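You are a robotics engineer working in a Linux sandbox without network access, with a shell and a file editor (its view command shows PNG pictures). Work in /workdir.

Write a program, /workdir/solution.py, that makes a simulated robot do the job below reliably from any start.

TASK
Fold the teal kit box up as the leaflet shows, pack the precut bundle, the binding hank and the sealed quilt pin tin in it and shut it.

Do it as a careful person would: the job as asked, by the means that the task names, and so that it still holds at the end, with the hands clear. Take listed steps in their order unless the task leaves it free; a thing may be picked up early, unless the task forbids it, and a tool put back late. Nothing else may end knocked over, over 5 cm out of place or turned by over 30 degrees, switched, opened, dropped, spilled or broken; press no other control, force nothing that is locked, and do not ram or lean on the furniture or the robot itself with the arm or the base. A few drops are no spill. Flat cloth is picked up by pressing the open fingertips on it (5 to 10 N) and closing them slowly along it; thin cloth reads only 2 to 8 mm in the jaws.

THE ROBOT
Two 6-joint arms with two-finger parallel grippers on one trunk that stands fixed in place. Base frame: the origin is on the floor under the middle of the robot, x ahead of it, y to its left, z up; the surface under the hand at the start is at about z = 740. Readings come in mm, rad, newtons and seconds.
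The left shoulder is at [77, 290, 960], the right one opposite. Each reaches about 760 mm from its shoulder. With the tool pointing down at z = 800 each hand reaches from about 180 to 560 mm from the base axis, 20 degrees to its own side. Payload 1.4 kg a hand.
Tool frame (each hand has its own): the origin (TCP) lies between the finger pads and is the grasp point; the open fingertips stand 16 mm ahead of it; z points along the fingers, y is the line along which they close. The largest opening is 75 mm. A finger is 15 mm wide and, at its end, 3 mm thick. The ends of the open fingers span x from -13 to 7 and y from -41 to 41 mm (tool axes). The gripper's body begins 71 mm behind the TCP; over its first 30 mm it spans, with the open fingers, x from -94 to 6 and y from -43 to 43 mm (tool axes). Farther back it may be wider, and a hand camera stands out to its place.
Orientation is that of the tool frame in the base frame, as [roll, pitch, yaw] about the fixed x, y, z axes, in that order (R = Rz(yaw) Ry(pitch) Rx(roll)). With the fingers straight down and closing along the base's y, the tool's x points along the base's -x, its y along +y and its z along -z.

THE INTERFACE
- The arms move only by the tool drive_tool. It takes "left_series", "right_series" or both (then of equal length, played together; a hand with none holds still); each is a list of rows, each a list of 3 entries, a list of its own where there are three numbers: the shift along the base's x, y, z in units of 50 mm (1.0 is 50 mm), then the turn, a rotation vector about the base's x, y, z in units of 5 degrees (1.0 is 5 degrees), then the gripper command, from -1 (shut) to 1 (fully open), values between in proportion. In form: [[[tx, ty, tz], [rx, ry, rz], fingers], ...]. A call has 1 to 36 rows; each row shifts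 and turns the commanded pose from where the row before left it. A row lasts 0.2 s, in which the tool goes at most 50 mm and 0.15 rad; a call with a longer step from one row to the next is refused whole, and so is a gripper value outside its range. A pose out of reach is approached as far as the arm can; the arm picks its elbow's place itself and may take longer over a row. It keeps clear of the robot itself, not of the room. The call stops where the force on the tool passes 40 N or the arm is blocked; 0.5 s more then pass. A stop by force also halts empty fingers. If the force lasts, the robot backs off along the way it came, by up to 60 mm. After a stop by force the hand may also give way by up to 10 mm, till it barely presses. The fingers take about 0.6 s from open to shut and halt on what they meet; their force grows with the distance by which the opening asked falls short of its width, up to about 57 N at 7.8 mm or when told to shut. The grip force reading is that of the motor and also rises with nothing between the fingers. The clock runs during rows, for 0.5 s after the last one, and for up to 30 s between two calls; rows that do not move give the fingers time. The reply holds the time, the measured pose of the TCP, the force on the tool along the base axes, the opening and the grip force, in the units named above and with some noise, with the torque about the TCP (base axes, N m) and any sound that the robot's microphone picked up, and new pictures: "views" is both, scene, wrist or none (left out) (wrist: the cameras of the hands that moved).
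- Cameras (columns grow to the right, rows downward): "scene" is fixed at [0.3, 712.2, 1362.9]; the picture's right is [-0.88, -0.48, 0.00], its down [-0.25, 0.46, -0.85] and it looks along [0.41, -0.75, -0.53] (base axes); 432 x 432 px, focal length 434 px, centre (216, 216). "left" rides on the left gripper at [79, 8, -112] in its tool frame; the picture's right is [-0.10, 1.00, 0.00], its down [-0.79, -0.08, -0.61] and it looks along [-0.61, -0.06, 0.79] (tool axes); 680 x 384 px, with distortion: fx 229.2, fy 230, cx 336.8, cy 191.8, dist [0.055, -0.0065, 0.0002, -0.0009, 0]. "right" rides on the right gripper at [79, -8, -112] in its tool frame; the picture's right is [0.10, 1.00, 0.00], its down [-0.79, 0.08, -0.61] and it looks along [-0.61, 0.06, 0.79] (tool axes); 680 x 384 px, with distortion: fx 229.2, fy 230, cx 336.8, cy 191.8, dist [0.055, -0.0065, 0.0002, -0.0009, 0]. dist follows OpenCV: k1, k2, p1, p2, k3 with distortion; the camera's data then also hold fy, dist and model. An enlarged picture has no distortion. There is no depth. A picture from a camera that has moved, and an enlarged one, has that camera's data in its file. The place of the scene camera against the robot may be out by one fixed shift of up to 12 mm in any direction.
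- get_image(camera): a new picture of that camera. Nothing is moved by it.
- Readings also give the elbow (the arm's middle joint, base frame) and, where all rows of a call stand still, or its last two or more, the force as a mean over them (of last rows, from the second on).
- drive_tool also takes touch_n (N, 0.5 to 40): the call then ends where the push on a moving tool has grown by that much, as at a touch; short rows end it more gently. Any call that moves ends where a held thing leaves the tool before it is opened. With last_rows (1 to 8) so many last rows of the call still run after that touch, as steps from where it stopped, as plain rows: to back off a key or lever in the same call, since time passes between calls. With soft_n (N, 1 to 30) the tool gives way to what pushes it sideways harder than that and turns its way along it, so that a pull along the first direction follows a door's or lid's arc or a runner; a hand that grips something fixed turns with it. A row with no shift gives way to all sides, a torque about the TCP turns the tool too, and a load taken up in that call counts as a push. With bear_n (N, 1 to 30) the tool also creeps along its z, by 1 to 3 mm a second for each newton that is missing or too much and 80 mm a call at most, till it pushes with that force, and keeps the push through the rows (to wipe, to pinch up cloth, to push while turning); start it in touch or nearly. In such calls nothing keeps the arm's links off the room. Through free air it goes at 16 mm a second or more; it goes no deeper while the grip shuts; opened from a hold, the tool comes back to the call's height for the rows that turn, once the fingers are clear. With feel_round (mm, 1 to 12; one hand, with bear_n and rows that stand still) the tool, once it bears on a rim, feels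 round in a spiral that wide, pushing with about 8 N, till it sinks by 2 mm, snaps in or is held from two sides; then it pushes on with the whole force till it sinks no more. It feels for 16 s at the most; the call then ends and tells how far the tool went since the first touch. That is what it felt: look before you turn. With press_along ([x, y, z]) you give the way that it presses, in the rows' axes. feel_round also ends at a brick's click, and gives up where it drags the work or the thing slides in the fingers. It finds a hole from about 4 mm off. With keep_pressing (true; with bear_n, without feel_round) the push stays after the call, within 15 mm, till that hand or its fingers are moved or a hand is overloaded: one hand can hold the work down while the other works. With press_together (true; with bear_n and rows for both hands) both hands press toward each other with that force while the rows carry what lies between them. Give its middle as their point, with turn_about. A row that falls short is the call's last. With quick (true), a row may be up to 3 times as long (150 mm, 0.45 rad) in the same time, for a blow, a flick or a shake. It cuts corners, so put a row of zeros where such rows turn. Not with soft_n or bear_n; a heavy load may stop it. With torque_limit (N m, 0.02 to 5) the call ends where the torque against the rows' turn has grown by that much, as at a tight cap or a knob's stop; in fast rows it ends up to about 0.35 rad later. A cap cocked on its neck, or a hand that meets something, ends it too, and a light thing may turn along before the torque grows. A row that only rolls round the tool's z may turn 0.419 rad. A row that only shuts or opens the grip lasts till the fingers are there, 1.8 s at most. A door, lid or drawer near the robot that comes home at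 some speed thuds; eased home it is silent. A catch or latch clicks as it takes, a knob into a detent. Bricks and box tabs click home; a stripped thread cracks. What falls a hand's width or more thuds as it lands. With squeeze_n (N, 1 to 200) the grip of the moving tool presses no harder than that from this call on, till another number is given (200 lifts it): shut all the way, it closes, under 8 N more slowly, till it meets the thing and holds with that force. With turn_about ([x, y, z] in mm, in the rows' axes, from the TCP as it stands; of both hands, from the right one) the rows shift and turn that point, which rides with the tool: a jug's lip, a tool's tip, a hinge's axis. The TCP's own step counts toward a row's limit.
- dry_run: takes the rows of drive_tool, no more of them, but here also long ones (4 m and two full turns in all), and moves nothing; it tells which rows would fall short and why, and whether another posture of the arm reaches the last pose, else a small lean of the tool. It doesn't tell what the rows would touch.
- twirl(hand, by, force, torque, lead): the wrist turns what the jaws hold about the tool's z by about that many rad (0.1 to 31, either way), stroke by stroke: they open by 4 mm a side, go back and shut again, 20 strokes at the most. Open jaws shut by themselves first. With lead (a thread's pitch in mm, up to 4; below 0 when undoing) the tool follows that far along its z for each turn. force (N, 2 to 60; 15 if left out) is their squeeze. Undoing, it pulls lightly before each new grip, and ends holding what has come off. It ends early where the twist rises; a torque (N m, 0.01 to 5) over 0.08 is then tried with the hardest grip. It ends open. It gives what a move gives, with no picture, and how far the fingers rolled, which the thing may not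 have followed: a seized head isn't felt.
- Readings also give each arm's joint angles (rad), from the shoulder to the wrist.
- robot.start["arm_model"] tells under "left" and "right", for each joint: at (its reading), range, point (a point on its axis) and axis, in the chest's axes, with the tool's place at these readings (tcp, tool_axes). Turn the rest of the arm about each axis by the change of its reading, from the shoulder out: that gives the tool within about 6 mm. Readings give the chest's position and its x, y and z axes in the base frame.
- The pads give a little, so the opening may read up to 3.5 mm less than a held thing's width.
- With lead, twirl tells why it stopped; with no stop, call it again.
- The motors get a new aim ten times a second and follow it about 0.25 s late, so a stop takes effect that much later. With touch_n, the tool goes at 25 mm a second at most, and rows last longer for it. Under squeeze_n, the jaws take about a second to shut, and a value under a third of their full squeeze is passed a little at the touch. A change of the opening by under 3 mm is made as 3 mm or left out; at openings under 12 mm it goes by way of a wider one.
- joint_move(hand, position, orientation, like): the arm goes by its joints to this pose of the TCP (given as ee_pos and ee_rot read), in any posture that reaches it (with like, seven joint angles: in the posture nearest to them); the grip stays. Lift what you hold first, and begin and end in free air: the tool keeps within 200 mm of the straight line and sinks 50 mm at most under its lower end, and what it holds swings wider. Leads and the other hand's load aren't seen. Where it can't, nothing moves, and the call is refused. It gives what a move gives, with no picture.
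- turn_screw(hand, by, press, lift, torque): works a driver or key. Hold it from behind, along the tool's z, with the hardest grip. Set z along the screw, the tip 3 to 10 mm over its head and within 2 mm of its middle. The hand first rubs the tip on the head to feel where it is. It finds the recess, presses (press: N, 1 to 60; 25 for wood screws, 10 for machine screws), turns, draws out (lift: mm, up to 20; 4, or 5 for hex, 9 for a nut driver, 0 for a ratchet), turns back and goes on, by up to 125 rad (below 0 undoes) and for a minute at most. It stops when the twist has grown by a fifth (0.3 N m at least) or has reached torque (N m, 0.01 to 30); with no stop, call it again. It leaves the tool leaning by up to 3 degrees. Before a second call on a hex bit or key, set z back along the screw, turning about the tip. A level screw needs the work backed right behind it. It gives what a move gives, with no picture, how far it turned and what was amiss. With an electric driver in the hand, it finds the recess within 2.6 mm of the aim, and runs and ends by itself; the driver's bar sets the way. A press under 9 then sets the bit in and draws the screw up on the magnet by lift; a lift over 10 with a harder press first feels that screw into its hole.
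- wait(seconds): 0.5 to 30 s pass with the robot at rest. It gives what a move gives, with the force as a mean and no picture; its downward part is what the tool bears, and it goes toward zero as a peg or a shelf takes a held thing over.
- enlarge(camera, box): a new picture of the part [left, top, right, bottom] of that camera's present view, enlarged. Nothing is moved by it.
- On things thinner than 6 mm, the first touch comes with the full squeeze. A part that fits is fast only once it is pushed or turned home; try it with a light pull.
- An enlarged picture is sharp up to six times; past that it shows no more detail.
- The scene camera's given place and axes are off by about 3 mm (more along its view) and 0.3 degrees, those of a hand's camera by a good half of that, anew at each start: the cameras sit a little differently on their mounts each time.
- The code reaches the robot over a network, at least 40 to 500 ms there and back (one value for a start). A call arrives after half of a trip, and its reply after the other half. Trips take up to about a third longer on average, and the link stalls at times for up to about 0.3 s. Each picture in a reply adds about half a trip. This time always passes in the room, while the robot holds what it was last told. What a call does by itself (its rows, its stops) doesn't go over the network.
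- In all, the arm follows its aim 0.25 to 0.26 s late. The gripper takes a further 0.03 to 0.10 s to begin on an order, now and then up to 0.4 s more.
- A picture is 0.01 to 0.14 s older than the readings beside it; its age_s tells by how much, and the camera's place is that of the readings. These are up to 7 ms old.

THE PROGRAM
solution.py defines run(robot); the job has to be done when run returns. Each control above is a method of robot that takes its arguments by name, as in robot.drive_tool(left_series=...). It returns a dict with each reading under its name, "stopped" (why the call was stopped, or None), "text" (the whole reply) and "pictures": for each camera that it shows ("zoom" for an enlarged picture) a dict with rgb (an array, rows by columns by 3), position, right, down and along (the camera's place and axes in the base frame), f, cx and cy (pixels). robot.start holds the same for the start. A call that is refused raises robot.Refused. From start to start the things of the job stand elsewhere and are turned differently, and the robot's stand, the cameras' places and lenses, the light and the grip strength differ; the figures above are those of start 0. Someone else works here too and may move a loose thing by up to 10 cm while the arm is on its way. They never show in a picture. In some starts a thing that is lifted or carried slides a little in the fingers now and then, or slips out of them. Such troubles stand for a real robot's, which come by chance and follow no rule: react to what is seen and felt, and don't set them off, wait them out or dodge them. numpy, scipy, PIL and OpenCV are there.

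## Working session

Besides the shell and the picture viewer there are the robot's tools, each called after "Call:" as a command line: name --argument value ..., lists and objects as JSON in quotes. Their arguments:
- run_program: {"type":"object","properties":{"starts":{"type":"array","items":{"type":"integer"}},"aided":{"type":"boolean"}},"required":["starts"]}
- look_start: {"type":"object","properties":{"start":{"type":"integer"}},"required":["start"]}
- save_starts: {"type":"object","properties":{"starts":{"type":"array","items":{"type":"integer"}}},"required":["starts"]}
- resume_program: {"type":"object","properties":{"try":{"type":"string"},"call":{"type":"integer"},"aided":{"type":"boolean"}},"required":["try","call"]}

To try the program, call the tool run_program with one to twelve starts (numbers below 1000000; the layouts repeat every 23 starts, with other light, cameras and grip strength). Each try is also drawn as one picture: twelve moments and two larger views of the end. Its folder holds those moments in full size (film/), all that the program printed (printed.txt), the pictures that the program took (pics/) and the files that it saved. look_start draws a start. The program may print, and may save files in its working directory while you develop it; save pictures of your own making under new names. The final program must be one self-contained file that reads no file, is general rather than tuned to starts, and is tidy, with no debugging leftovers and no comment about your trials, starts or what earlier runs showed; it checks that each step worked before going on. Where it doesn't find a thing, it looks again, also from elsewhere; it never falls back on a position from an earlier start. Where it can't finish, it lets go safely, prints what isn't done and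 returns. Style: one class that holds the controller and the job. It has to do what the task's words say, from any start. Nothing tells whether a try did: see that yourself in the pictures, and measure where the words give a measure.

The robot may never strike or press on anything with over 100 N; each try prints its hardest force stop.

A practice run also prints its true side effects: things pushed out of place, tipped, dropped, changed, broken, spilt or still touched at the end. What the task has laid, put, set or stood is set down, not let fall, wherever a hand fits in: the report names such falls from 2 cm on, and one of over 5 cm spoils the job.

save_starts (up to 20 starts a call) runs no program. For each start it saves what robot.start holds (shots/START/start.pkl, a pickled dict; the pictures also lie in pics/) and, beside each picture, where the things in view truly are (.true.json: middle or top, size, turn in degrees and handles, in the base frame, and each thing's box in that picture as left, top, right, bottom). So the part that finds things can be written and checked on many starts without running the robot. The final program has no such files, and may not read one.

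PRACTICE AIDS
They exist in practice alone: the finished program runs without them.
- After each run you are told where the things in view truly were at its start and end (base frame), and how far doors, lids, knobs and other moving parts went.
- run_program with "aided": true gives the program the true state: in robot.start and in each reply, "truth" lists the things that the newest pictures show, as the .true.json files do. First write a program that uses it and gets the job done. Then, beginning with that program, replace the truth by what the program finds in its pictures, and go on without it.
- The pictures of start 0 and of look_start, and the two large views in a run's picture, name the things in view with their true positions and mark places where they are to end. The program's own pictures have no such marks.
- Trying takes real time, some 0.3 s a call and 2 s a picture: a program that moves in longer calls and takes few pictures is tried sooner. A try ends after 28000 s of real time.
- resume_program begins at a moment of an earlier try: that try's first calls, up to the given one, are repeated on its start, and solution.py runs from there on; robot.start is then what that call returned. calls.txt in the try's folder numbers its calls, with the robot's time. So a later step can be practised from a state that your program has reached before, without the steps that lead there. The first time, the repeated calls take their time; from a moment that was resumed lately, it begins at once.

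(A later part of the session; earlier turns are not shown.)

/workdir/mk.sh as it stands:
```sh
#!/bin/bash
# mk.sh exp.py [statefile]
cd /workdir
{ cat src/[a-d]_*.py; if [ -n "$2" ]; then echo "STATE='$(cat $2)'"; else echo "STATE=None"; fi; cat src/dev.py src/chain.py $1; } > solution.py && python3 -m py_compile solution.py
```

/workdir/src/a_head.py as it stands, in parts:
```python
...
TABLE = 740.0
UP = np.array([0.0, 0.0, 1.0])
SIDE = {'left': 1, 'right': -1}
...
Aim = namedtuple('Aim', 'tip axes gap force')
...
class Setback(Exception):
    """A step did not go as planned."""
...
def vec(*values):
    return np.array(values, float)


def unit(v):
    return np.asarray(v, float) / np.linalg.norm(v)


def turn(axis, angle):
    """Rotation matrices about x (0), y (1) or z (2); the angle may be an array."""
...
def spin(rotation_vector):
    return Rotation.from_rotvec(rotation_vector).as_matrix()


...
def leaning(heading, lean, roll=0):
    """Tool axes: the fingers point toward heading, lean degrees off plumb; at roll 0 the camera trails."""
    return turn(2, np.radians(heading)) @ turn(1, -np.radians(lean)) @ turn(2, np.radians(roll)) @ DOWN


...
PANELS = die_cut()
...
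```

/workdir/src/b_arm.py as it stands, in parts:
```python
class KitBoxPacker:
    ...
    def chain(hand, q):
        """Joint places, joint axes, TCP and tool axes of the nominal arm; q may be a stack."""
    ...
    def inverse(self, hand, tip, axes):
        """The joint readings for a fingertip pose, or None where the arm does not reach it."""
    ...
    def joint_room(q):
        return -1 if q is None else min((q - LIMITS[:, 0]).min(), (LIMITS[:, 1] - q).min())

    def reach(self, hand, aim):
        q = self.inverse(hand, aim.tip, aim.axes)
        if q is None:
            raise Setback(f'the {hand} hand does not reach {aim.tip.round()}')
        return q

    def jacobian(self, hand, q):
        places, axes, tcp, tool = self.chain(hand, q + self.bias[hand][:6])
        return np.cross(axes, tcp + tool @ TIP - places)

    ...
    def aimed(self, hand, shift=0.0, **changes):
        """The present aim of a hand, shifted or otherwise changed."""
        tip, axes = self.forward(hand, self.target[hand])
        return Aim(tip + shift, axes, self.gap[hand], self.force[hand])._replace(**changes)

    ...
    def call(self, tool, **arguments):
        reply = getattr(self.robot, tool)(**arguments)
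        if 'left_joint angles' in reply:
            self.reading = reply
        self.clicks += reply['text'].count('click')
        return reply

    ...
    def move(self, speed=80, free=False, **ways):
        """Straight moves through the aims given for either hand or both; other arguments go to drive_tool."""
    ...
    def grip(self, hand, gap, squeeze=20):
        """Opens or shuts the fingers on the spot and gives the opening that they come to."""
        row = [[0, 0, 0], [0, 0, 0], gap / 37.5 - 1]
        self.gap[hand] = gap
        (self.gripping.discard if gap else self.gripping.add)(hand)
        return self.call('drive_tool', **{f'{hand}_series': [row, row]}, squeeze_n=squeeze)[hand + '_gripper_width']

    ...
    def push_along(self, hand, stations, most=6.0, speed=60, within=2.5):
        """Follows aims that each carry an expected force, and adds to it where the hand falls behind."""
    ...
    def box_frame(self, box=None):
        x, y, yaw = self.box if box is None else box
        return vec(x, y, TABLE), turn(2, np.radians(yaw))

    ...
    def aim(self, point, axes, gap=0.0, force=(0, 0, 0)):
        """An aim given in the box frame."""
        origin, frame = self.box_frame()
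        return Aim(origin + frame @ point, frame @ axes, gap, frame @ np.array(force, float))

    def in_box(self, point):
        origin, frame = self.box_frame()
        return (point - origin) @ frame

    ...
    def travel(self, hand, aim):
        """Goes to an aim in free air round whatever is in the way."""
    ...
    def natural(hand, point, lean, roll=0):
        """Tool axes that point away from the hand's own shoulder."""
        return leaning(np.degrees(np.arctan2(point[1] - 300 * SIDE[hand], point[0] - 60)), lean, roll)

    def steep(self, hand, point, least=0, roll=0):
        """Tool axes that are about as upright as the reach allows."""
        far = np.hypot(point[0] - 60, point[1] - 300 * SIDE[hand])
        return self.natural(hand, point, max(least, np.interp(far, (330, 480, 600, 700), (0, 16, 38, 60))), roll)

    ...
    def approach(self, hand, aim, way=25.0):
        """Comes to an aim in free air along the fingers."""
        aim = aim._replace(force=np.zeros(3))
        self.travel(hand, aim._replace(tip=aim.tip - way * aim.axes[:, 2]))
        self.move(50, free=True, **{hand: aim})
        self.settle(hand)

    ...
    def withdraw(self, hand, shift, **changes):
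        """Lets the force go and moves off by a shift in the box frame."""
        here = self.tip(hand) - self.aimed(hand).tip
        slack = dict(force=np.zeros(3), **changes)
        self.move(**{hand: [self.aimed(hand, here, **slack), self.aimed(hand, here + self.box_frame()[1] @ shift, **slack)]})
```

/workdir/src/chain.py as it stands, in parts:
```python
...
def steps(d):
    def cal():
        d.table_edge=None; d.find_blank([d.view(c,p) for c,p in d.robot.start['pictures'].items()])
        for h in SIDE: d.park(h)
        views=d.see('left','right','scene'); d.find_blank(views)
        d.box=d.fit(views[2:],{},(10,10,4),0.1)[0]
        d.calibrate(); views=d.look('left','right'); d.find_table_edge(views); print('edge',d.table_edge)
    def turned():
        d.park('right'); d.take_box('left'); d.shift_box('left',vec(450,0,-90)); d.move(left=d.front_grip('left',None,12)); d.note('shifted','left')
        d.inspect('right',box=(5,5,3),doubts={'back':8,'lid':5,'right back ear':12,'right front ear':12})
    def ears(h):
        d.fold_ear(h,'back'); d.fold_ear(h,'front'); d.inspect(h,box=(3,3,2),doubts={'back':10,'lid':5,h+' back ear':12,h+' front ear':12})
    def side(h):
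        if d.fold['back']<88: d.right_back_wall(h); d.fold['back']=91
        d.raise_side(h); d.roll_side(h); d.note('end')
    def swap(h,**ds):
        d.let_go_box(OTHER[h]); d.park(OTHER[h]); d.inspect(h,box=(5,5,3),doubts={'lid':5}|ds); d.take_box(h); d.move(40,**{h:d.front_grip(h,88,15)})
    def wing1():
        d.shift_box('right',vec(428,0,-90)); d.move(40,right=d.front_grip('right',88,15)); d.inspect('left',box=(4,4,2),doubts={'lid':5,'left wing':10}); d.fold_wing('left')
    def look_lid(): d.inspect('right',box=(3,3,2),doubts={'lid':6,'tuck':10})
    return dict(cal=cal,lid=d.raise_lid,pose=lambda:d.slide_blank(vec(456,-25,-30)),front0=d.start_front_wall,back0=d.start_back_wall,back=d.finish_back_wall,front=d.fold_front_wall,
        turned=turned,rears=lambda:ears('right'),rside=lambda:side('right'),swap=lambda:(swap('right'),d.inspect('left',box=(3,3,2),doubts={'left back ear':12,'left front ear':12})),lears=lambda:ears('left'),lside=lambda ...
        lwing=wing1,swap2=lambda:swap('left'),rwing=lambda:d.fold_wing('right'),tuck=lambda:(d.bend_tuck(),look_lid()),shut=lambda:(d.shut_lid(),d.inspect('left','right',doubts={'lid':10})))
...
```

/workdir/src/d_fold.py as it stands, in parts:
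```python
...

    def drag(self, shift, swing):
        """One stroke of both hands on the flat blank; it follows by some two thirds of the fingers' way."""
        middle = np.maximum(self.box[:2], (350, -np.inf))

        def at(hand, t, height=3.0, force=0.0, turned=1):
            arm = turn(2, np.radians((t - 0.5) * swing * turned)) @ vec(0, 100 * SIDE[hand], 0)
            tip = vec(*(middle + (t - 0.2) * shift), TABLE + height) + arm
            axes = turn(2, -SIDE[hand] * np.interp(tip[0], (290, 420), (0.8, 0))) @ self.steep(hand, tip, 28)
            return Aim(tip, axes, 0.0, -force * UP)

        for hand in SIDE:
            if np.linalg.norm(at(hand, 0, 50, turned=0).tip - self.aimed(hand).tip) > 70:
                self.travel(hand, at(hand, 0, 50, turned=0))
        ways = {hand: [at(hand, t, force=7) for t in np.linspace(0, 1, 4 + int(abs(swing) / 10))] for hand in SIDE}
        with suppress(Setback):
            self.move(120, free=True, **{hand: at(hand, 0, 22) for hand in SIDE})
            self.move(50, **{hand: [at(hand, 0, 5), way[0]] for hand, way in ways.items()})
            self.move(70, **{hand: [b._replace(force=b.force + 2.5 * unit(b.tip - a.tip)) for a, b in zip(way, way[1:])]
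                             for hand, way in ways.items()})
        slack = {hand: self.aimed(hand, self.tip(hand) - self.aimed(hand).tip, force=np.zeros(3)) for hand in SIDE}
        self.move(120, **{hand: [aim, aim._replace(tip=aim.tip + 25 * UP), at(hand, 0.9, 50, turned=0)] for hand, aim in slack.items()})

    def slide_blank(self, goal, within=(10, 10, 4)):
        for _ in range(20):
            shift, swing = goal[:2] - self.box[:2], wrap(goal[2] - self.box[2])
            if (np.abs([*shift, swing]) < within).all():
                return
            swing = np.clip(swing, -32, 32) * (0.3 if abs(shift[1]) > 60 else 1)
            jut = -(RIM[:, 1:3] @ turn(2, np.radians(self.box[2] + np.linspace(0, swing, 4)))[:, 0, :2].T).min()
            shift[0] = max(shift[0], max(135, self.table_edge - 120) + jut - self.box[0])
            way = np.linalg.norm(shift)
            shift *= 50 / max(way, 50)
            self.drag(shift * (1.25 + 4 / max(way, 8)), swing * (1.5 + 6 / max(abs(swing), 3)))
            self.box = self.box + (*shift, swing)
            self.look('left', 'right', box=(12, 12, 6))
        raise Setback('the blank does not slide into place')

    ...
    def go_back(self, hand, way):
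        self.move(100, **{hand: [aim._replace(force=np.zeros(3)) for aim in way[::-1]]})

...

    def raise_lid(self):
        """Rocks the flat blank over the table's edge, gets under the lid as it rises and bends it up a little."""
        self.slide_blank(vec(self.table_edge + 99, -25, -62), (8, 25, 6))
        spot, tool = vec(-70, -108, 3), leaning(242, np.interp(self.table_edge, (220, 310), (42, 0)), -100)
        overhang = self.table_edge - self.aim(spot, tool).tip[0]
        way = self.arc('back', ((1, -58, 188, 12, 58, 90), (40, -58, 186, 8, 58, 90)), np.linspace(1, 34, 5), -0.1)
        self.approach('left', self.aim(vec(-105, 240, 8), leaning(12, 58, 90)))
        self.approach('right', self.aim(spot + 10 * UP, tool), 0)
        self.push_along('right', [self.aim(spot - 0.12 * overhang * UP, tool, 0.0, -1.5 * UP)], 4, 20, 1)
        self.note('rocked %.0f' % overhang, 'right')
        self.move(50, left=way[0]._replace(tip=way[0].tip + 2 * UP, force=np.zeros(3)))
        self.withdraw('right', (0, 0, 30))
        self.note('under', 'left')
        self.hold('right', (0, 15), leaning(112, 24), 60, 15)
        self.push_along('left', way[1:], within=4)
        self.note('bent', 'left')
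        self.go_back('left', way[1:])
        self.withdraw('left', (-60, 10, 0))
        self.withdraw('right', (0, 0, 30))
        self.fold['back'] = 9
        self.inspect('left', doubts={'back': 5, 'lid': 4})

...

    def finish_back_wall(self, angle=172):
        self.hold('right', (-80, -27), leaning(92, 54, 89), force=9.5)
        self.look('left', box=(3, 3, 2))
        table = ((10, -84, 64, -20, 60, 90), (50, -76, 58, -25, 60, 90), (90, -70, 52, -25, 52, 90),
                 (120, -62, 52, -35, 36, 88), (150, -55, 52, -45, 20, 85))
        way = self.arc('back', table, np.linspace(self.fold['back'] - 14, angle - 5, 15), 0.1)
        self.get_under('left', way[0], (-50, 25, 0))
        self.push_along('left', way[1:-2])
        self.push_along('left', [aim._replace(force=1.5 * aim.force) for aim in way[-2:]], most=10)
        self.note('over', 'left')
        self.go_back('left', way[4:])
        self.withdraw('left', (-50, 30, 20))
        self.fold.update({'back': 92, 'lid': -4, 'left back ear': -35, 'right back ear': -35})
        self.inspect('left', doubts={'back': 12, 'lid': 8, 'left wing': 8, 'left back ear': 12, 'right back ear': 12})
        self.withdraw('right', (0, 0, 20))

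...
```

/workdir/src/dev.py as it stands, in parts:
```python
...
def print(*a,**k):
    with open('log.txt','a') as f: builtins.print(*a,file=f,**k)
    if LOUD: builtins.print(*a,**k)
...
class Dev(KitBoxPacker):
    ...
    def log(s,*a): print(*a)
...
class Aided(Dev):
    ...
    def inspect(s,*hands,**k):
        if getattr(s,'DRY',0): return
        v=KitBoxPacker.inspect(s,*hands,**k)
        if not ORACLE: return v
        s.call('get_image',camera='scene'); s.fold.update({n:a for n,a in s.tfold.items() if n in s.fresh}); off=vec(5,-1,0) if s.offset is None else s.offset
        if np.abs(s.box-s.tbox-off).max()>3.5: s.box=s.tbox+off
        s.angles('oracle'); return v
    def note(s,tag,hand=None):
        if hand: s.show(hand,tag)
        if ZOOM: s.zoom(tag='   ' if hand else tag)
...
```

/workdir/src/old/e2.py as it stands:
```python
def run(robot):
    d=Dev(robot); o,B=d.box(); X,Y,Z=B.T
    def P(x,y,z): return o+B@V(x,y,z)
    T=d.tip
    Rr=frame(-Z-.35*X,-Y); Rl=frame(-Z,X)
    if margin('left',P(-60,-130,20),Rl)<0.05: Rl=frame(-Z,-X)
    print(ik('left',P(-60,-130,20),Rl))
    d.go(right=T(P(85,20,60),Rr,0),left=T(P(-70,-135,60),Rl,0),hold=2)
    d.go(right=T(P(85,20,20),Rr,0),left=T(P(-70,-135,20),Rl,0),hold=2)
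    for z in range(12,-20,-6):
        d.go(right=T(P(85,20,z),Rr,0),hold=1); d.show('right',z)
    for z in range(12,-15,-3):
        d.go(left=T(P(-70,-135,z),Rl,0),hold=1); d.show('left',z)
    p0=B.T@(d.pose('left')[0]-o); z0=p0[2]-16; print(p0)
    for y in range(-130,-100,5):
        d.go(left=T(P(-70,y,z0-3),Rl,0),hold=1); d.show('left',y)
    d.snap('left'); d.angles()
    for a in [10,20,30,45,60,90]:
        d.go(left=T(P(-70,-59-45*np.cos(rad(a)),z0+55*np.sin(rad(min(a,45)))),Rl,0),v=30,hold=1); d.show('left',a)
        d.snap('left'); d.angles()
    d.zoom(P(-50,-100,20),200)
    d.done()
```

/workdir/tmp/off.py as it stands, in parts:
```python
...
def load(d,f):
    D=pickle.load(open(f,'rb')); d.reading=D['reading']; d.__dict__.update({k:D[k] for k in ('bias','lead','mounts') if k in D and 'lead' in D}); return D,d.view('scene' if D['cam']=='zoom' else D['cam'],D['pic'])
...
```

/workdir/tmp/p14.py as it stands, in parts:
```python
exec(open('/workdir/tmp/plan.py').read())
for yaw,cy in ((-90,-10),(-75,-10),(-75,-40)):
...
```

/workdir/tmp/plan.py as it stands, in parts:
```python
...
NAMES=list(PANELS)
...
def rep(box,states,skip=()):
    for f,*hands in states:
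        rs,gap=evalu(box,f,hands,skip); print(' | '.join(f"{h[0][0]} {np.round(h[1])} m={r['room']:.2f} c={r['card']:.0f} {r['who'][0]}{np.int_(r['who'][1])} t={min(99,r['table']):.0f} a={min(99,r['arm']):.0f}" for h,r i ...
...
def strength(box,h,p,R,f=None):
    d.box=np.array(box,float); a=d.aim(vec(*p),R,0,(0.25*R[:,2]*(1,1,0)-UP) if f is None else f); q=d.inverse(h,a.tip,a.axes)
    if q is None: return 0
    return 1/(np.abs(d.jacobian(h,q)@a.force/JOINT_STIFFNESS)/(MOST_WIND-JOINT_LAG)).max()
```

View /workdir/tmp/a.png

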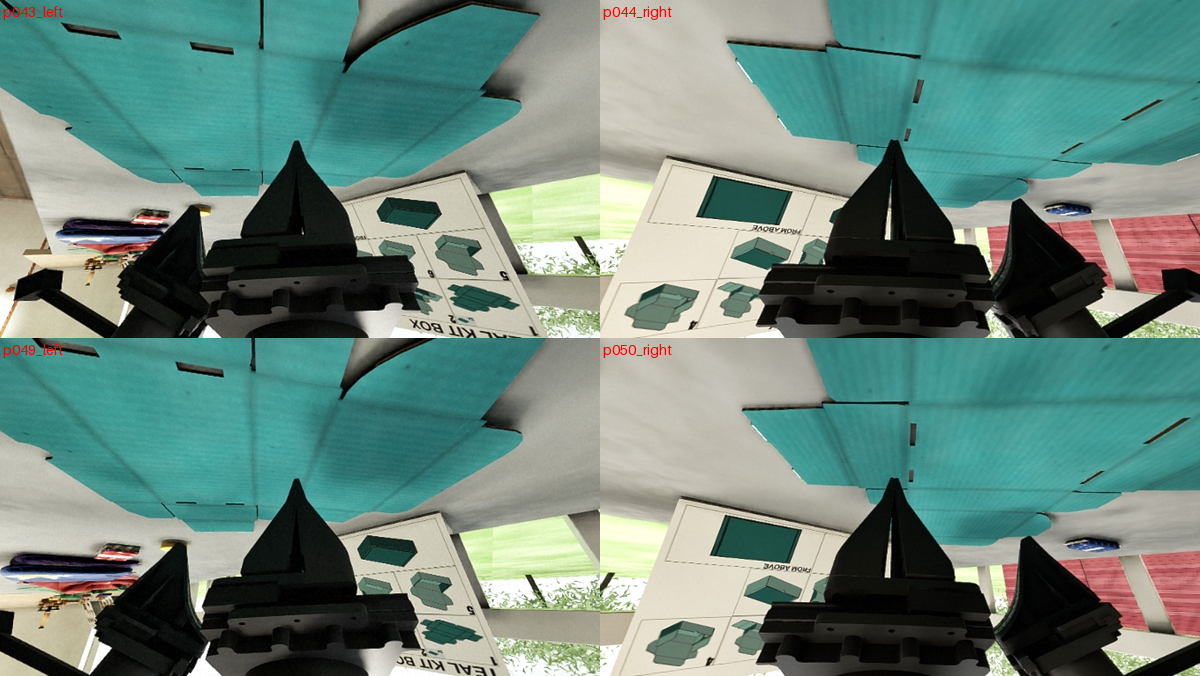

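```bash
cd /workdir && cat > src/e3.py <<'EOF'
def run(robot):
    global TRACE
    TRACE=False
    d=Aided(robot)
    def truth():
        d.call('get_image',camera='left'); d.box=d.tbox+d.offset; return d.tbox.copy()
    def stroke(shift,N,ff,lean,speed=70,gap=0.0,roll=0):
        b0=truth(); middle=np.maximum(d.box[:2],(350,-999))-vec(15,0)
        def at(hand,t,height=3.0,force=0.0):
            tip=vec(*(middle+(t-.2)*shift),TABLE+height)+vec(-15*SIDE[hand],80*SIDE[hand],0)
            return Aim(tip,turn(2,-SIDE[hand]*np.interp(tip[0],(290,420),(.8,0)))@d.steep(hand,tip,lean,roll),gap,-force*UP)
        try:
            for h in SIDE:
                if np.linalg.norm(at(h,0,50).tip-d.aimed(h).tip)>90: d.travel(h,at(h,0,50))
            d.move(120,free=True,**{h:at(h,0,22) for h in SIDE})
            d.move(50,**{h:[at(h,0,5),at(h,0,force=N)] for h in SIDE})
            t0={h:d.tip(h) for h in SIDE}
            d.move(speed,**{h:[at(h,t,force=N)._replace(force=-N*UP+ff*unit(vec(*shift,0))) for t in (.33,.67,1)] for h in SIDE})
            s=' '.join(f"{h[0]} z0={t0[h][2]-743:.1f} d={d.tip(h)-t0[h]} F={np.array(d.reading[h+'_contact_force']).round()}" for h in SIDE)
        except Setback as e: s=str(e)
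        sl={h:d.aimed(h,d.tip(h)-d.aimed(h).tip,force=np.zeros(3)) for h in SIDE}
        d.move(120,**{h:[a,a._replace(tip=a.tip+25*UP),at(h,.9,50)] for h,a in sl.items()})
        print(shift,N,ff,lean,gap,'blank',truth()-b0,s)
    F=vec(50,0)
    stroke(F,7,2.5,28); stroke(F,7,2.5,28); stroke(-F,7,2.5,28)
    stroke(F,3,2.5,28); stroke(-F,3,2.5,28)
    stroke(F,5,5,28); stroke(-F,5,2.5,28)
    stroke(F,5,3,42); stroke(-F,5,2,42)
    stroke(F,5,3,28,gap=50.); stroke(vec(0,50),5,3,28); stroke(vec(0,-50),3,3,28)
EOF
./mk.sh src/e3.py runs/076_start7/state_lid.txt
```

```text
(no output)
```

Call:
resume_program --try "076_start7" --call 96 --aided true

```text
start 7: the program ran to its end; ended at 293 s after 75 calls; force stops 0; side effects: none; picture: runs/077_start7/film.png
truly, at the start (base frame, mm): teal kit box middle [374.0, -50.0, 741.0], turned -73.0 degrees; precut bundle middle [403.0, -444.0, 749.0], turned 0.0 degrees; teal kit box inside top [378.0, -49.0, 743.0], turned -73.0 degrees; binding hank middle [399.0, 366.0, 748.0], turned -159.0 degrees; sealed quilt pin tin middle [470.0, -321.0, 748.0], turned 67.0 degrees; teal kit box right front ear middle [326.0, -191.0, 741.0], turned to -0.0 degrees (shut 90.0, open 0.0); teal kit box right inner wall middle [429.0, -234.0, 741.0], turned to 0.0 degrees (shut 90.0, open 0.0); teal kit box right wall top middle [420.0, -203.0, 741.0], turned to 0.0 degrees (shut 90.0, open 0.0); teal kit box right outer wall middle [411.0, -172.0, 741.0], turned to -0.0 degrees (shut 90.0, open 0.0); teal kit box left front ear middle [257.0, 41.0, 741.0], turned to -0.0 degrees (shut 90.0, open 0.0); teal kit box left outer wall middle [338.0, 72.0, 741.0], turned to -0.0 degrees (shut 90.0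, open 0.0); teal kit box left wall top middle [328.0, 103.0, 741.0], turned to 0.0 degrees (shut 90.0, open 0.0); teal kit box left inner wall middle [319.0, 134.0, 741.0], turned to 0.0 degrees (shut 90.0, open 0.0); teal kit box front wall middle [290.0, -75.0, 741.0], turned to 0.0 degrees (shut 90.0, open 0.0); teal kit box right back ear middle [492.0, -141.0, 741.0], turned to 0.0 degrees (shut 90.0, open 0.0); teal kit box left back ear middle [423.0, 91.0, 741.0], turned to 0.0 degrees (shut 90.0, open 0.0)
truly, at the end (base frame, mm): teal kit box middle [386.0, -42.0, 741.0], turned -57.0 degrees; precut bundle middle [403.0, -444.0, 749.0], turned 0.0 degrees; teal kit box inside top [389.0, -40.0, 743.0], turned -57.0 degrees; binding hank middle [399.0, 366.0, 748.0], turned -159.0 degrees; sealed quilt pin tin middle [470.0, -321.0, 748.0], turned 67.0 degrees; teal kit box left outer wall middle [315.0, 65.0, 742.0], turned to 0.0 degrees (shut 90.0, open 0.0); teal kit box right front ear middle [380.0, -191.0, 742.0], turned to 0.1 degrees (shut 90.0, open 0.0); teal kit box left wall top middle [298.0, 92.0, 742.0], turned to 0.1 degrees (shut 90.0, open 0.0); teal kit box left back ear middle [391.0, 107.0, 745.0], turned to 0.4 degrees (shut 90.0, open 0.0); teal kit box front wall middle [312.0, -90.0, 742.0], turned to 0.1 degrees (shut 90.0, open 0.0); teal kit box right outer wall middle [456.0, -148.0, 742.0], turned to 0.0 degrees (shut 90.0, open 0.0); teal kit box left inner wall middle [280.0, 118.0, 742.0], turned to 0.0 degrees (shut 90.0, open 0.0); teal kit box left front ear middle [247.0, 11.0, 742.0], turned to 0.0 degrees (shut 90.0, open 0.0); teal kit box right wall top middle [474.0, -175.0, 742.0], turned to 0.0 degrees (shut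 90.0, open 0.0); teal kit box back wall middle [459.0, 7.0, 745.0], turned to 7.8 degrees (shut 90.0, open 0.0); teal kit box right inner wall middle [491.0, -202.0, 742.0], turned to -0.0 degrees (shut 90.0, open 0.0)
truly, parts that move: teal kit box right front ear turns from 90 (shut) to 0 (open) degrees: -0 at the start, -0 to 0.1 on the way, 0.1 at the end; teal kit box right inner wall turns from 90 (shut) to 0 (open) degrees: 0 at the start, 0 to 0 on the way, -0 at the end; teal kit box right wall top turns from 90 (shut) to 0 (open) degrees: 0 at the start, 0 to 0 on the way, 0 at the end; teal kit box right outer wall turns from 90 (shut) to 0 (open) degrees: -0 at the start, -0.1 to -0 on the way, 0 at the end; teal kit box left front ear turns from 90 (shut) to 0 (open) degrees: -0 at the start, -0 to -0 on the way, 0 at the end; teal kit box left outer wall turns from 90 (shut) to 0 (open) degrees: -0 at the start, -0 to 1.1 on the way, 0 at the end; teal kit box left wall top turns from 90 (shut) to 0 (open) degrees: 0 at the start, 0 to 0.1 on the way, 0.1 at the end; teal kit box left inner wall turns from 90 (shut) to 0 (open) degrees: 0 at the start, 0 to 0 on the way, 0 at the end
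[50.  0.] 7 2.5 28 0.0 blank [11.  0.  0.] l z0=3.6 d=[15.5 -1.8 -0.4] F=[-13.   3.  18.] r z0=2.4 d=[16.9 -1.5 -1. ] F=[-12.  -3.  19.]
[50.  0.] 7 2.5 28 0.0 blank [13. -1.  0.] l z0=3.2 d=[20.4 -1.7  0.1] F=[-12.   4.  18.] r z0=2.0 d=[22.6 -1.7 -0. ] F=[-11.  -3.  21.]
[-50.  -0.] 7 2.5 28 0.0 blank [-32.  -1.   0.] l z0=3.6 d=[-35.3  -0.4  -0.5] F=[ 6. -0.  5.] r z0=1.8 d=[-37.6   0.3   0.2] F=[5. 0. 6.]
[50.  0.] 3 2.5 28 0.0 blank [36. -3.  1.] l z0=3.4 d=[63.2 -3.8  0.8] F=[-5.  2.  4.] r z0=2.8 d=[62.   0.9  0.6] F=[-5. -1.  3.]
[-50.  -0.] 3 2.5 28 0.0 blank [-32.  -1.   0.] l z0=3.7 d=[-45.7  -2.9  -0.3] F=[ 5. -0.  3.] r z0=2.8 d=[-44.4   0.1  -0.4] F=[ 5. -0.  2.]
[50.  0.] 5 5 28 0.0 blank [22. -2. -1.] l z0=4.0 d=[79.   0.2  2.3] F=[-5.  2.  2.] r z0=3.1 d=[75.8  0.6  3.2] F=[-5. -2.  3.]
[-50.  -0.] 5 2.5 28 0.0 blank [-31.   0.   1.] l z0=3.9 d=[-43.4   0.1  -0.6] F=[ 6. -0.  2.] r z0=2.9 d=[-40.7   1.   -0.6] F=[5. 0. 4.]
[50.  0.] 5 3 42 0.0 blank [54. -6.  4.] l z0=4.4 d=[59.7 -5.7  1.8] F=[-6.  4.  9.] r z0=3.5 d=[65.1 -3.7  1.1] F=[-4. -4.  6.]
[-50.  -0.] 5 2 42 0.0 blank [-31.  -2.   0.] l z0=5.0 d=[-40.1  -3.5  -0.3] F=[5. 0. 3.] r z0=3.9 d=[-41.2   0.9  -0.2] F=[4. 2. 4.]
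[50.  0.] 5 3 28 50.0 blank [32.  2.  2.] l z0=3.9 d=[51. -1. -0.] F=[-7.  4. 11.] r z0=2.9 d=[48.4 -0.8 -0.1] F=[-8. -3. 10.]
[ 0. 50.] 5 3 28 0.0 blank [ 5. 36.  1.] l z0=3.7 d=[ 6.7 51.5 -2.6] F=[ 2. -6.  4.] r z0=2.7 d=[ 4.2 52.4  0.1] F=[-4. -5.  8.]
[  0. -50.] 3 3 28 0.0 blank [  6. -34.   0.] l z0=3.2 d=[  2.5 -63.3   1.8] F=[-3.  4.  3.] r z0=2.6 d=[  7.2 -47.7  -0.1] F=[3. 3. 2.]
```

```bash
cd /workdir
cat > tmp/p15.py <<'EOF'
exec(open('/workdir/tmp/plan.py').read())
def fork(p,R,g=75): return ('left',p-R[:,1]*g/2,R,g)
def pos(a,r=186,x=-58): return vec(x,59+r*np.cos(np.radians(a)),r*np.sin(np.radians(a)))
for edge in (222,340):
    box=(edge+99,-25,-62); print('edge',edge)
    for hd,ln in ((12,62),(12,66),(20,68),(5,66)):
        R=leaning(hd,ln,90); rep(box,[({},fork(vec(-110,236,30),R)),({},fork(vec(-58,247,14),R))],skip=NAMES)
    for hold in (('right',vec(0,8,3),leaning(112,24),60),):
        for a,hd,ln,ro in ((10,12,66,90),(30,8,66,65),(55,4,60,40),(80,0,52,20)):
            f={'back':.75*a,'lid':.36*a}; rep(box,[(f,fork(pos(a,184),leaning(hd,ln,ro)),hold)])
        print(strength(box,'right',hold[1],hold[2]))
EOF
python3 tmp/p15.py
```

```text
edge 222
l [-93. 240.  63.] m=0.75 c=999 base[-103   38  -72] t=43 a=63 
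l [-41. 251.  47.] m=0.83 c=999 base[-103   38  -72] t=26 a=63 
l [-95. 239.  64.] m=0.70 c=999 base[-103   38  -72] t=38 a=63 
l [-43. 250.  48.] m=0.75 c=999 base[-103   38  -72] t=22 a=57 
l [-97. 241.  65.] m=0.52 c=999 base[-103   38  -72] t=35 a=63 
l [-45. 252.  49.] m=0.52 c=999 base[-103   38  -72] t=19 a=54 
l [-95. 237.  64.] m=0.59 c=999 base[-103   38  -72] t=38 a=63 
l [-43. 248.  48.] m=0.68 c=999 base[-103   38  -72] t=22 a=57 
l [-43. 243.  66.] m=0.77 c=-13 tuck[-18  43 -20] t=40 a=63 | r [0. 8. 3.] m=0.94 c=46 base[  6  34 -16] t=53 a=63 gap=96
l [-42. 205. 123.] m=0.79 c=-19 tuck[-25  39 -20] t=99 a=63 | r [0. 8. 3.] m=0.94 c=46 base[  6  34 -16] t=53 a=63 gap=101
l [-44. 137. 172.] m=0.78 c=-18 tuck[-29  38 -24] t=99 a=63 | r [0. 8. 3.] m=0.94 c=45 lid[-103  -40  -66] t=53 a=63 gap=31
l [-50.  56. 191.] m=0.76 c=-13 tuck[ -4  38 -29] t=99 a=63 | r [0. 8. 3.] m=0.94 c=2 lid[-103  -40  -66] t=53 a=14 gap=-1
30.633495683681165
edge 340
l [-93. 240.  63.] m=0.76 c=999 base[-103   38  -72] t=43 a=63 
l [-41. 251.  47.] m=0.72 c=999 base[-103   38  -72] t=26 a=44 
l [-95. 239.  64.] m=0.71 c=999 base[-103   38  -72] t=38 a=63 
l [-43. 250.  48.] m=0.77 c=999 base[-103   38  -72] t=22 a=54 
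l [-97. 241.  65.] m=0.83 c=999 base[-103   38  -72] t=35 a=63 
l [-45. 252.  49.] m=0.79 c=999 base[-103   38  -72] t=19 a=54 
l [-95. 237.  64.] m=0.61 c=999 base[-103   38  -72] t=38 a=62 
l [-43. 248.  48.] m=0.62 c=999 base[-103   38  -72] t=22 a=31 
l [-43. 243.  66.] m=0.79 c=-13 tuck[-18  43 -20] t=40 a=60 | r [0. 8. 3.] m=0.98 c=46 base[  6  34 -16] t=53 a=63 gap=96
l [-42. 205. 123.] m=0.77 c=-19 tuck[-25  39 -20] t=99 a=63 | r [0. 8. 3.] m=0.98 c=46 base[  6  34 -16] t=53 a=63 gap=101
l [-44. 137. 172.] m=0.86 c=-18 tuck[-29  38 -24] t=99 a=63 | r [0. 8. 3.] m=0.98 c=45 lid[-103  -40  -66] t=53 a=63 gap=34
l [-50.  56. 191.] m=1.00 c=-13 tuck[ -4  38 -29] t=99 a=63 | r [0. 8. 3.] m=0.98 c=2 lid[-103  -40  -66] t=53 a=11 gap=10
24.286474637330418
```

```bash
cd /workdir && cat > tmp/p15.py <<'EOF'
exec(open('/workdir/tmp/plan.py').read())
def fork(p,R,g=75): return ('left',p-R[:,1]*g/2,R,g)
for box in ((321,-25,-62),(439,-25,-62),(456,-25,-30),(456,-40,-40)):
    print(box)
    for hd,ln,z in ((12,75,22),(12,82,30),(0,82,30),(0,88,40),(-12,82,30)):
        R=leaning(hd,ln,90); print(hd,ln,end=' '); rep(box,[({},fork(vec(-115,245,z+5),R),)],skip=NAMES);  print('      ',end=''); rep(box,[({},('left',vec(-58,247,z+30),R,0),)],skip=NAMES)
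EOF
python3 tmp/p15.py | sed 's/c=999 base\[[^]]*\]//' | paste - - | cut -c1-170
```

```text
(321, -25, -62)	12 75 l [-106.  247.   63.] m=0.44  t=23 a=54 
      l [-58. 247.  52.] m=0.40  t=29 a=42 	12 82 l [-110.  246.   72.] m=0.14  t=22 a=48 
      l [-58. 247.  60.] m=0.13  t=27 a=35 	0 82 l [-110.  245.   72.] m=0.31  t=22 a=48 
      l [-58. 247.  60.] m=0.39  t=27 a=35 	0 88 l [-114.  245.   82.] m=0.07  t=24 a=44 
      l [-58. 247.  70.] m=0.09  t=29 a=31 	-12 82 l [-110.  244.   72.] m=0.14  t=22 a=48 
      l [-58. 247.  60.] m=0.22  t=27 a=35 	(439, -25, -62)
12 75 l [-106.  247.   63.] m=0.61  t=23 a=54 	      l [-58. 247.  52.] m=0.69  t=29 a=42 
12 82 l [-110.  246.   72.] m=0.53  t=22 a=48 	      l [-58. 247.  60.] m=0.56  t=27 a=35 
0 82 l [-110.  245.   72.] m=0.35  t=22 a=48 	      l [-58. 247.  60.] m=0.43  t=27 a=35 
0 88 l [-114.  245.   82.] m=0.31  t=24 a=44 	      l [-58. 247.  70.] m=0.41  t=29 a=31 
-12 82 l [-110.  244.   72.] m=0.17  t=22 a=16 	      l [-58. 247.  60.] m=0.23  t=27 a=-0 
(456, -25, -30)	12 75 l [-106.  247.   63.] m=-1.00  t=23 a=99 
      l [-58. 247.  52.] m=0.04  t=29 a=42 	12 82 l [-110.  246.   72.] m=-1.00  t=22 a=99 
      l [-58. 247.  60.] m=-1.00  t=27 a=99 	0 82 l [-110.  245.   72.] m=-1.00  t=22 a=99 
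      l [-58. 247.  60.] m=-1.00  t=27 a=99 	0 88 l [-114.  245.   82.] m=-1.00  t=24 a=99 
      l [-58. 247.  70.] m=-1.00  t=29 a=99 	-12 82 l [-110.  244.   72.] m=0.07  t=22 a=48 
      l [-58. 247.  60.] m=0.15  t=27 a=35 	(456, -40, -40)
12 75 l [-106.  247.   63.] m=0.21  t=23 a=54 	      l [-58. 247.  52.] m=0.28  t=29 a=42 
12 82 l [-110.  246.   72.] m=-1.00  t=22 a=99 	      l [-58. 247.  60.] m=0.07  t=27 a=35 
0 82 l [-110.  245.   72.] m=0.14  t=22 a=48 	      l [-58. 247.  60.] m=0.22  t=27 a=35 
0 88 l [-114.  245.   82.] m=-1.00  t=24 a=99 	      l [-58. 247.  70.] m=0.03  t=29 a=31 
-12 82 l [-110.  244.   72.] m=0.39  t=22 a=48 	      l [-58. 247.  60.] m=0.43  t=27 a=35 
```

```bash
cd /workdir && python3 - <<'EOF'
import re
p='src/d_fold.py'; s=open(p).read()
a=s.index('    def drag('); b=s.index('    def slide_blank(')
s=s[:a]+'''    def drag(self, shift, swing):
        """One stroke of both hands on the flat blank; it follows by some two thirds of the fingers' way.

        Steep fingers that are pushed forward dig in, so they lean well back and press lightly.
        """
        middle = np.maximum(self.box[:2], (350, -np.inf))

        def at(hand, t, height=3.0, force=0.0, turned=1):
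            arm = turn(2, np.radians((t - 0.5) * swing * turned)) @ vec(0, 100 * SIDE[hand], 0)
            tip = vec(*(middle + (t - 0.2) * shift), TABLE + height) + arm
            axes = turn(2, -SIDE[hand] * np.interp(tip[0], (290, 420), (0.8, 0))) @ self.steep(hand, tip, 38)
            return Aim(tip, axes, 0.0, -force * UP)

        for hand in SIDE:
            if np.linalg.norm(at(hand, 0, 50, turned=0).tip - self.aimed(hand).tip) > 70:
                self.travel(hand, at(hand, 0, 50, turned=0))
        ways = {hand: [at(hand, t, force=5) for t in np.linspace(0, 1, 4 + int(abs(swing) / 10))] for hand in SIDE}
        with suppress(Setback):
            self.move(120, free=True, **{hand: at(hand, 0, 22) for hand in SIDE})
            self.move(50, **{hand: [at(hand, 0, 5), way[0]] for hand, way in ways.items()})
            self.move(70, **{hand: [b._replace(force=b.force + 2.5 * unit(b.tip - a.tip)) for a, b in zip(way, way[1:])]
                             for hand, way in ways.items()})
        slack = {hand: self.aimed(hand, self.tip(hand) - self.aimed(hand).tip, force=np.zeros(3)) for hand in SIDE}
        self.move(120, **{hand: [aim, aim._replace(tip=aim.tip + 25 * UP), at(hand, 0.9, 50, turned=0)] for hand, aim in slack.items()})

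'''+s[b:]
a=s.index('    def raise_lid('); b=s.index('    def finish_back_wall(')
s=s[:a]+'''    def fork(self, point, lean, tilt, gap=75.0, force=(0, 0, 0)):
        """The aim at which the left hand, open and on its side, has its lower fingertip at a point by the lid."""
        axes = leaning(-8, lean, 90 - tilt)
        return self.aim(point - axes[:, 1] * gap / 2, axes, gap, force)

    def rock_blank(self):
        """Rocks the flat blank over the table's edge and takes the lid by its far corner as it rises."""
        self.slide_blank(vec(self.table_edge + 99, -25, -62), (8, 25, 6))
        spot, tool = vec(-70, -108, 3), leaning(242, np.interp(self.table_edge, (220, 310), (42, 0)), -100)
        overhang = self.table_edge - self.aim(spot, tool).tip[0]
        self.approach('left', self.fork(vec(-94, 250, 22), 68, 0))
        self.approach('right', self.aim(spot + 10 * UP, tool), 0)
        self.push_along('right', [self.aim(spot - 0.15 * overhang * UP, tool, 0.0, -1.5 * UP)], 4, 20, 1)
        self.note('rocked %.0f' % overhang, 'right')
        self.move(40, left=self.fork(vec(-60, 245, 28), 80, 6))
        self.withdraw('right', (0, 0, 30))
        self.note('under', 'left')
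        self.log('width', self.grip('left', 0.0, 10))

    def carry_blank(self, goal):
        """Slides the blank to a pose by the pinched corner of its lid."""
        start, pinch, way = self.box.copy(), self.aimed('left'), []
        point, axes = self.in_box(pinch.tip), self.box_frame()[1].T @ pinch.axes
        for t in np.linspace(0, 1, 5):
            self.box = start + t * (goal - start)
            way.append(self.aim(point, axes))
        self.move(60, left=way)
        self.note('carried', 'left')
        self.move(30, left=self.fork(vec(-58, 243, 42), 76, 8, 40.0))
        self.gripping.discard('left')
        self.inspect('right', box=(10, 10, 4))

    def lift_lid(self, crease, radius, angle):
        """Lifts the lid's corner on the lower finger, about the front or the back crease, and lowers it again."""
        way = []
        for tilt in np.linspace(np.degrees(42 / radius), angle, 7):
            outward, normal = turn(0, np.radians(tilt)).T[1:]
            point = vec(-58, PANELS[crease].hinge[1], 0) + (radius - tilt / 12) * outward
            way.append(self.fork(point, 76 - 0.3 * (tilt - 8), tilt, 40.0, 0.7 * normal))
        self.push_along('left', way, most=2, within=6)
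        self.note('lifted', 'left')
        self.go_back('left', way[{'front': 0, 'back': 1}[crease]:])

    def start_walls(self):
        self.hold('right', (-20, -78), leaning(95, 28), 70, 15)
        self.lift_lid('front', 306, 46)
        self.withdraw('right', (0, 0, 25))
        self.fold['front'] = 17
        self.hold('right', (-20, 2), leaning(95, 28), 70, 15)
        self.lift_lid('back', 188, 72)
        self.withdraw('left', (-60, 10, 0))
        self.withdraw('right', (0, 0, 20))
        self.fold.update(back=27, lid=6)
        self.inspect('left', 'right', doubts={'front': 8, 'back': 10, 'lid': 8, 'tuck': 6})

'''+s[b:]
open(p,'w').write(s)
p='src/b_arm.py'; s=open(p).read()
old=s[s.index('    def reach('):s.index('    def jacobian(')]
s=s.replace(old,'''    def reach(self, hand, aim):
        """The joint readings for an aim; the tool is pitched by a few degrees where that brings it within reach."""
        for pitch in sorted(range(-8, 9), key=abs):
            q = self.inverse(hand, aim.tip, spin(self.natural(hand, aim.tip, 0)[:, 1] * np.radians(pitch)) @ aim.axes)
            if q is not None:
                return q
        raise Setback(f'the {hand} hand does not reach {aim.tip.round()}')

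''')
open(p,'w').write(s)
p='src/chain.py'; s=open(p).read()
s=s.replace("lid=d.raise_lid,pose=lambda:d.slide_blank(vec(456,-25,-30)),front0=d.start_front_wall,back0=d.start_back_wall,","rock=d.rock_blank,carry=lambda:d.carry_blank(vec(456,-25,-32)),walls=d.start_walls,")
open(p,'w').write(s)
EOF
cat > tmp/p15.py <<'EOF'
exec(open('/workdir/tmp/plan.py').read())
d.table_edge=340
def fork(p,lean,tilt,g=75): R=leaning(-8,lean,90-tilt); return ('left',p-R[:,1]*g/2,R,g)
for box in ((321,-25,-62),(321,0,-56),(439,-50,-68)):
    rep(box,[({},fork(vec(-94,250,22),68,0)),({},fork(vec(-60,245,28),80,6))],skip=NAMES)
box=(456,-25,-32)
rep(box,[({},fork(vec(-60,245,28),80,6))],skip=NAMES)
for cr,r,an,hp in (('front',306,46,(-20,-78,3)),('back',188,72,(-20,2,3))):
  for t in np.linspace(np.degrees(42/r),an,4):
    o=turn(0,np.radians(t))[:,1]; f={'back':.8*t,'lid':.3*t} if cr=='back' else {}
    rep(box,[(f,fork(vec(-58,PANELS[cr].hinge[1],0)+(r-t/12)*o,76-.3*(t-8),t,40),('right',vec(*hp),leaning(95,28),70))],skip=['tuck'])
EOF
python3 tmp/p15.py; cat src/e2.py; python3 - <<'EOF'
import json,glob,numpy as np
for s in range(23):
    T={}
    for f in glob.glob(f'/workdir/shots/{s}/pics/*.true.json'):
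        for t in json.load(open(f))['things']: T[t['name']]=t
    g=lambda n:('%4d %4d %4d'%(*T[n]['centre'][:2],T[n].get('yaw',0))) if n in T else ' '*14
    print('%2d'%s,g('teal kit box'),'| B',g('precut bundle'),'| T',g('sealed quilt pin tin')[:9],'| H',g('binding hank'))
EOF
```

```text
l [-80. 248.  57.] m=0.43 c=999 base[-103   38  -72] t=27 a=62 
l [-54. 240.  65.] m=0.32 c=999 base[-103   38  -72] t=17 a=49 
l [-80. 248.  57.] m=0.42 c=999 base[-103   38  -72] t=27 a=62 
l [-54. 240.  65.] m=0.31 c=999 base[-103   38  -72] t=17 a=49 
l [-80. 248.  57.] m=-1.00 c=999 base[-103   38  -72] t=27 a=99 
l [-54. 240.  65.] m=-1.00 c=999 base[-103   38  -72] t=17 a=99 
l [-54. 240.  65.] m=0.23 c=999 base[-103   38  -72] t=17 a=49 
l [-54. 240.  61.] m=0.38 c=49 lid[  6  37 -58] t=36 a=55 | r [-20. -78.   3.] m=0.98 c=42 front[  6  39 -16] t=50 a=63 gap=216
l [-53. 218. 125.] m=0.70 c=108 left wing[  6  41 -69] t=99 a=63 | r [-20. -78.   3.] m=0.98 c=42 front[  6  39 -16] t=50 a=63 gap=203
l [-53. 183. 182.] m=0.80 c=165 left back ear[  94   21 -113] t=99 a=63 | r [-20. -78.   3.] m=0.98 c=42 front[  6  39 -16] t=50 a=63 gap=196
l [-54. 136. 230.] m=0.86 c=206 left outer[  94   21 -113] t=99 a=63 | r [-20. -78.   3.] m=0.98 c=42 front[  6  39 -16] t=50 a=63 gap=159
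l [-53. 236.  60.] m=0.43 c=23 lid[  6  25 -42] t=37 a=61 | r [-20.   2.   3.] m=1.05 c=42 base[  6  39 -16] t=50 a=63 gap=152
l [-53. 204. 115.] m=0.79 c=27 lid[  6  30 -53] t=92 a=63 | r [-20.   2.   3.] m=1.05 c=42 base[  6  39 -16] t=50 a=63 gap=131
l [-55. 155. 156.] m=0.78 c=34 lid[  6  30 -53] t=99 a=63 | r [-20.   2.   3.] m=1.05 c=42 base[  6  39 -16] t=50 a=63 gap=91
l [-57.  96. 178.] m=0.83 c=40 lid[  6  24 -53] t=99 a=63 | r [-20.   2.   3.] m=1.05 c=34 lid[-103  -45  -66] t=50 a=63 gap=51
def run(robot):
    d=Aided(robot); d.box=vec(456,-25,-30); chain(d,'front0')
 0  469  -41  -78 | B  696 -241  114 | T  349 -256 | H  536  334  -50
 1  333  -12 -104 | B  353 -318    8 | T  505 -233 | H  355  470  179
 2  470   -6  171 | B  428 -388 -169 | T  564 -302 | H  381  271  124
 3  492  -56  -29 | B  455 -296  -27 | T  573 -385 | H  398  295   54
 4  378  -37 -101 | B  504 -330 -103 | T  341 -346 | H  532  245  167
 5  494 -114   47 | B  437 -497  -69 | T  553 -367 | H  392  183 -110
 6  556  -23  128 | B  513 -376   61 | T  407 -305 | H  514  280 -102
 7  374  -50  -73 | B  403 -444    0 | T  470 -321 | H  399  366 -159
 8  428 -149  -54 | B  400 -429   41 | T  599 -393 | H  415  269 -146
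 9  433   20  -77 | B  584 -229   41 | T  329 -187 | H  368  390   42
10  395  -17  -10 | B  414 -349  -56 | T  596 -189 | H  334  365   35
11  453   14  -39 | B  403 -265  -13 | T  544 -280 | H  419  354  -94
12  442 -181  -71 | B  381 -439  145 | T  665 -326 | H  444  306 -136
13  494   54  -36 | B  598 -246 -160 | T  472 -220 | H  461  381  121
14  500   75   89 | B  365 -275  124 | T  606 -156 | H  410  415  -68
15  357  -57  -82 | B  336 -371  165 | T  425 -336 | H  320  260 -139
16  426  -43 -122 | B  462 -337 -164 | T  647 -335 | H  414  366  138
17  351   81 -112 | B  540 -211  -17 | T  334 -304 | H  369  431  140
18  405  -23  -66 | B  337 -279  -69 | T  489 -305 | H  467  264  -67
19  463  -45  -81 | B  567 -341   65 | T  630 -224 | H  555  411 -178
20  362   67  -93 | B  404 -324 -148 | T  565 -218 | H  421  372  -14
21  434 -104  -74 | B  433 -404  -16 | T  650 -379 | H  558  278  111
22  440 -160  -67 | B  583 -505   73 | T  321 -343 | H  456  231  158
```

```bash
cd /workdir && cat > tmp/p15.py <<'EOF'
exec(open('/workdir/tmp/plan.py').read())
import itertools
def m(box,h,p,lean,tilt):
    d.box=np.array(box,float); R=leaning(h,lean,90-tilt); a=d.aim(vec(*p)-R[:,1]*37.5,R); return d.joint_room(d.inverse('left',a.tip,a.axes))
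for h in (-8,-3,2,6):
  for yaw in (-62,-58):
    out=[]
    for x in (321,439):
        out.append(min(m((x+a,-25+b,yaw+c),h,p,l,t) for a,b,c in itertools.product((-8,8),(-20,20),(-5,5)) for p,l,t in (((-94,250,22),68,0),((-60,245,28),78,6))))
    print(h,yaw,np.round(out,2).tolist(),[round(m((456,-25,-34),h,(-60,245,28),l,6),2) for l in (74,76,78,80)])
EOF
python3 tmp/p15.py
```

```text
-8 -62 [0.27, -1.0] [np.float64(0.53), np.float64(0.45), np.float64(0.37), np.float64(0.29)]
-8 -58 [0.29, -1.0] [np.float64(0.53), np.float64(0.45), np.float64(0.37), np.float64(0.29)]
-3 -62 [0.33, -1.0] [np.float64(0.44), np.float64(0.36), np.float64(0.28), np.float64(0.2)]
-3 -58 [0.32, 0.32] [np.float64(0.44), np.float64(0.36), np.float64(0.28), np.float64(0.2)]
2 -62 [0.32, 0.25] [np.float64(0.36), np.float64(0.28), np.float64(0.21), np.float64(0.13)]
2 -58 [0.21, 0.46] [np.float64(0.36), np.float64(0.28), np.float64(0.21), np.float64(0.13)]
6 -62 [0.24, 0.41] [np.float64(0.3), np.float64(0.23), np.float64(0.15), np.float64(0.08)]
6 -58 [0.13, 0.53] [np.float64(0.3), np.float64(0.23), np.float64(0.15), np.float64(0.08)]
```

```bash
cd /workdir && sed -i 's/leaning(-8, lean, 90 - tilt)/leaning(2, lean, 90 - tilt)/; s/vec(self.table_edge + 99, -25, -62), (8, 25, 6)/vec(self.table_edge + 99, -25, -61), (8, 22, 5)/; s/vec(-60, 245, 28), 80, 6/vec(-60, 246, 30), 78, 6/' src/d_fold.py && cat > src/e3.py <<'EOF'
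def run(robot):
    global TRACE
    TRACE=False
    chain(Aided(robot),'rock','front')
EOF
./mk.sh src/e3.py runs/076_start7/state_cal.txt
```

```text
(no output)
```

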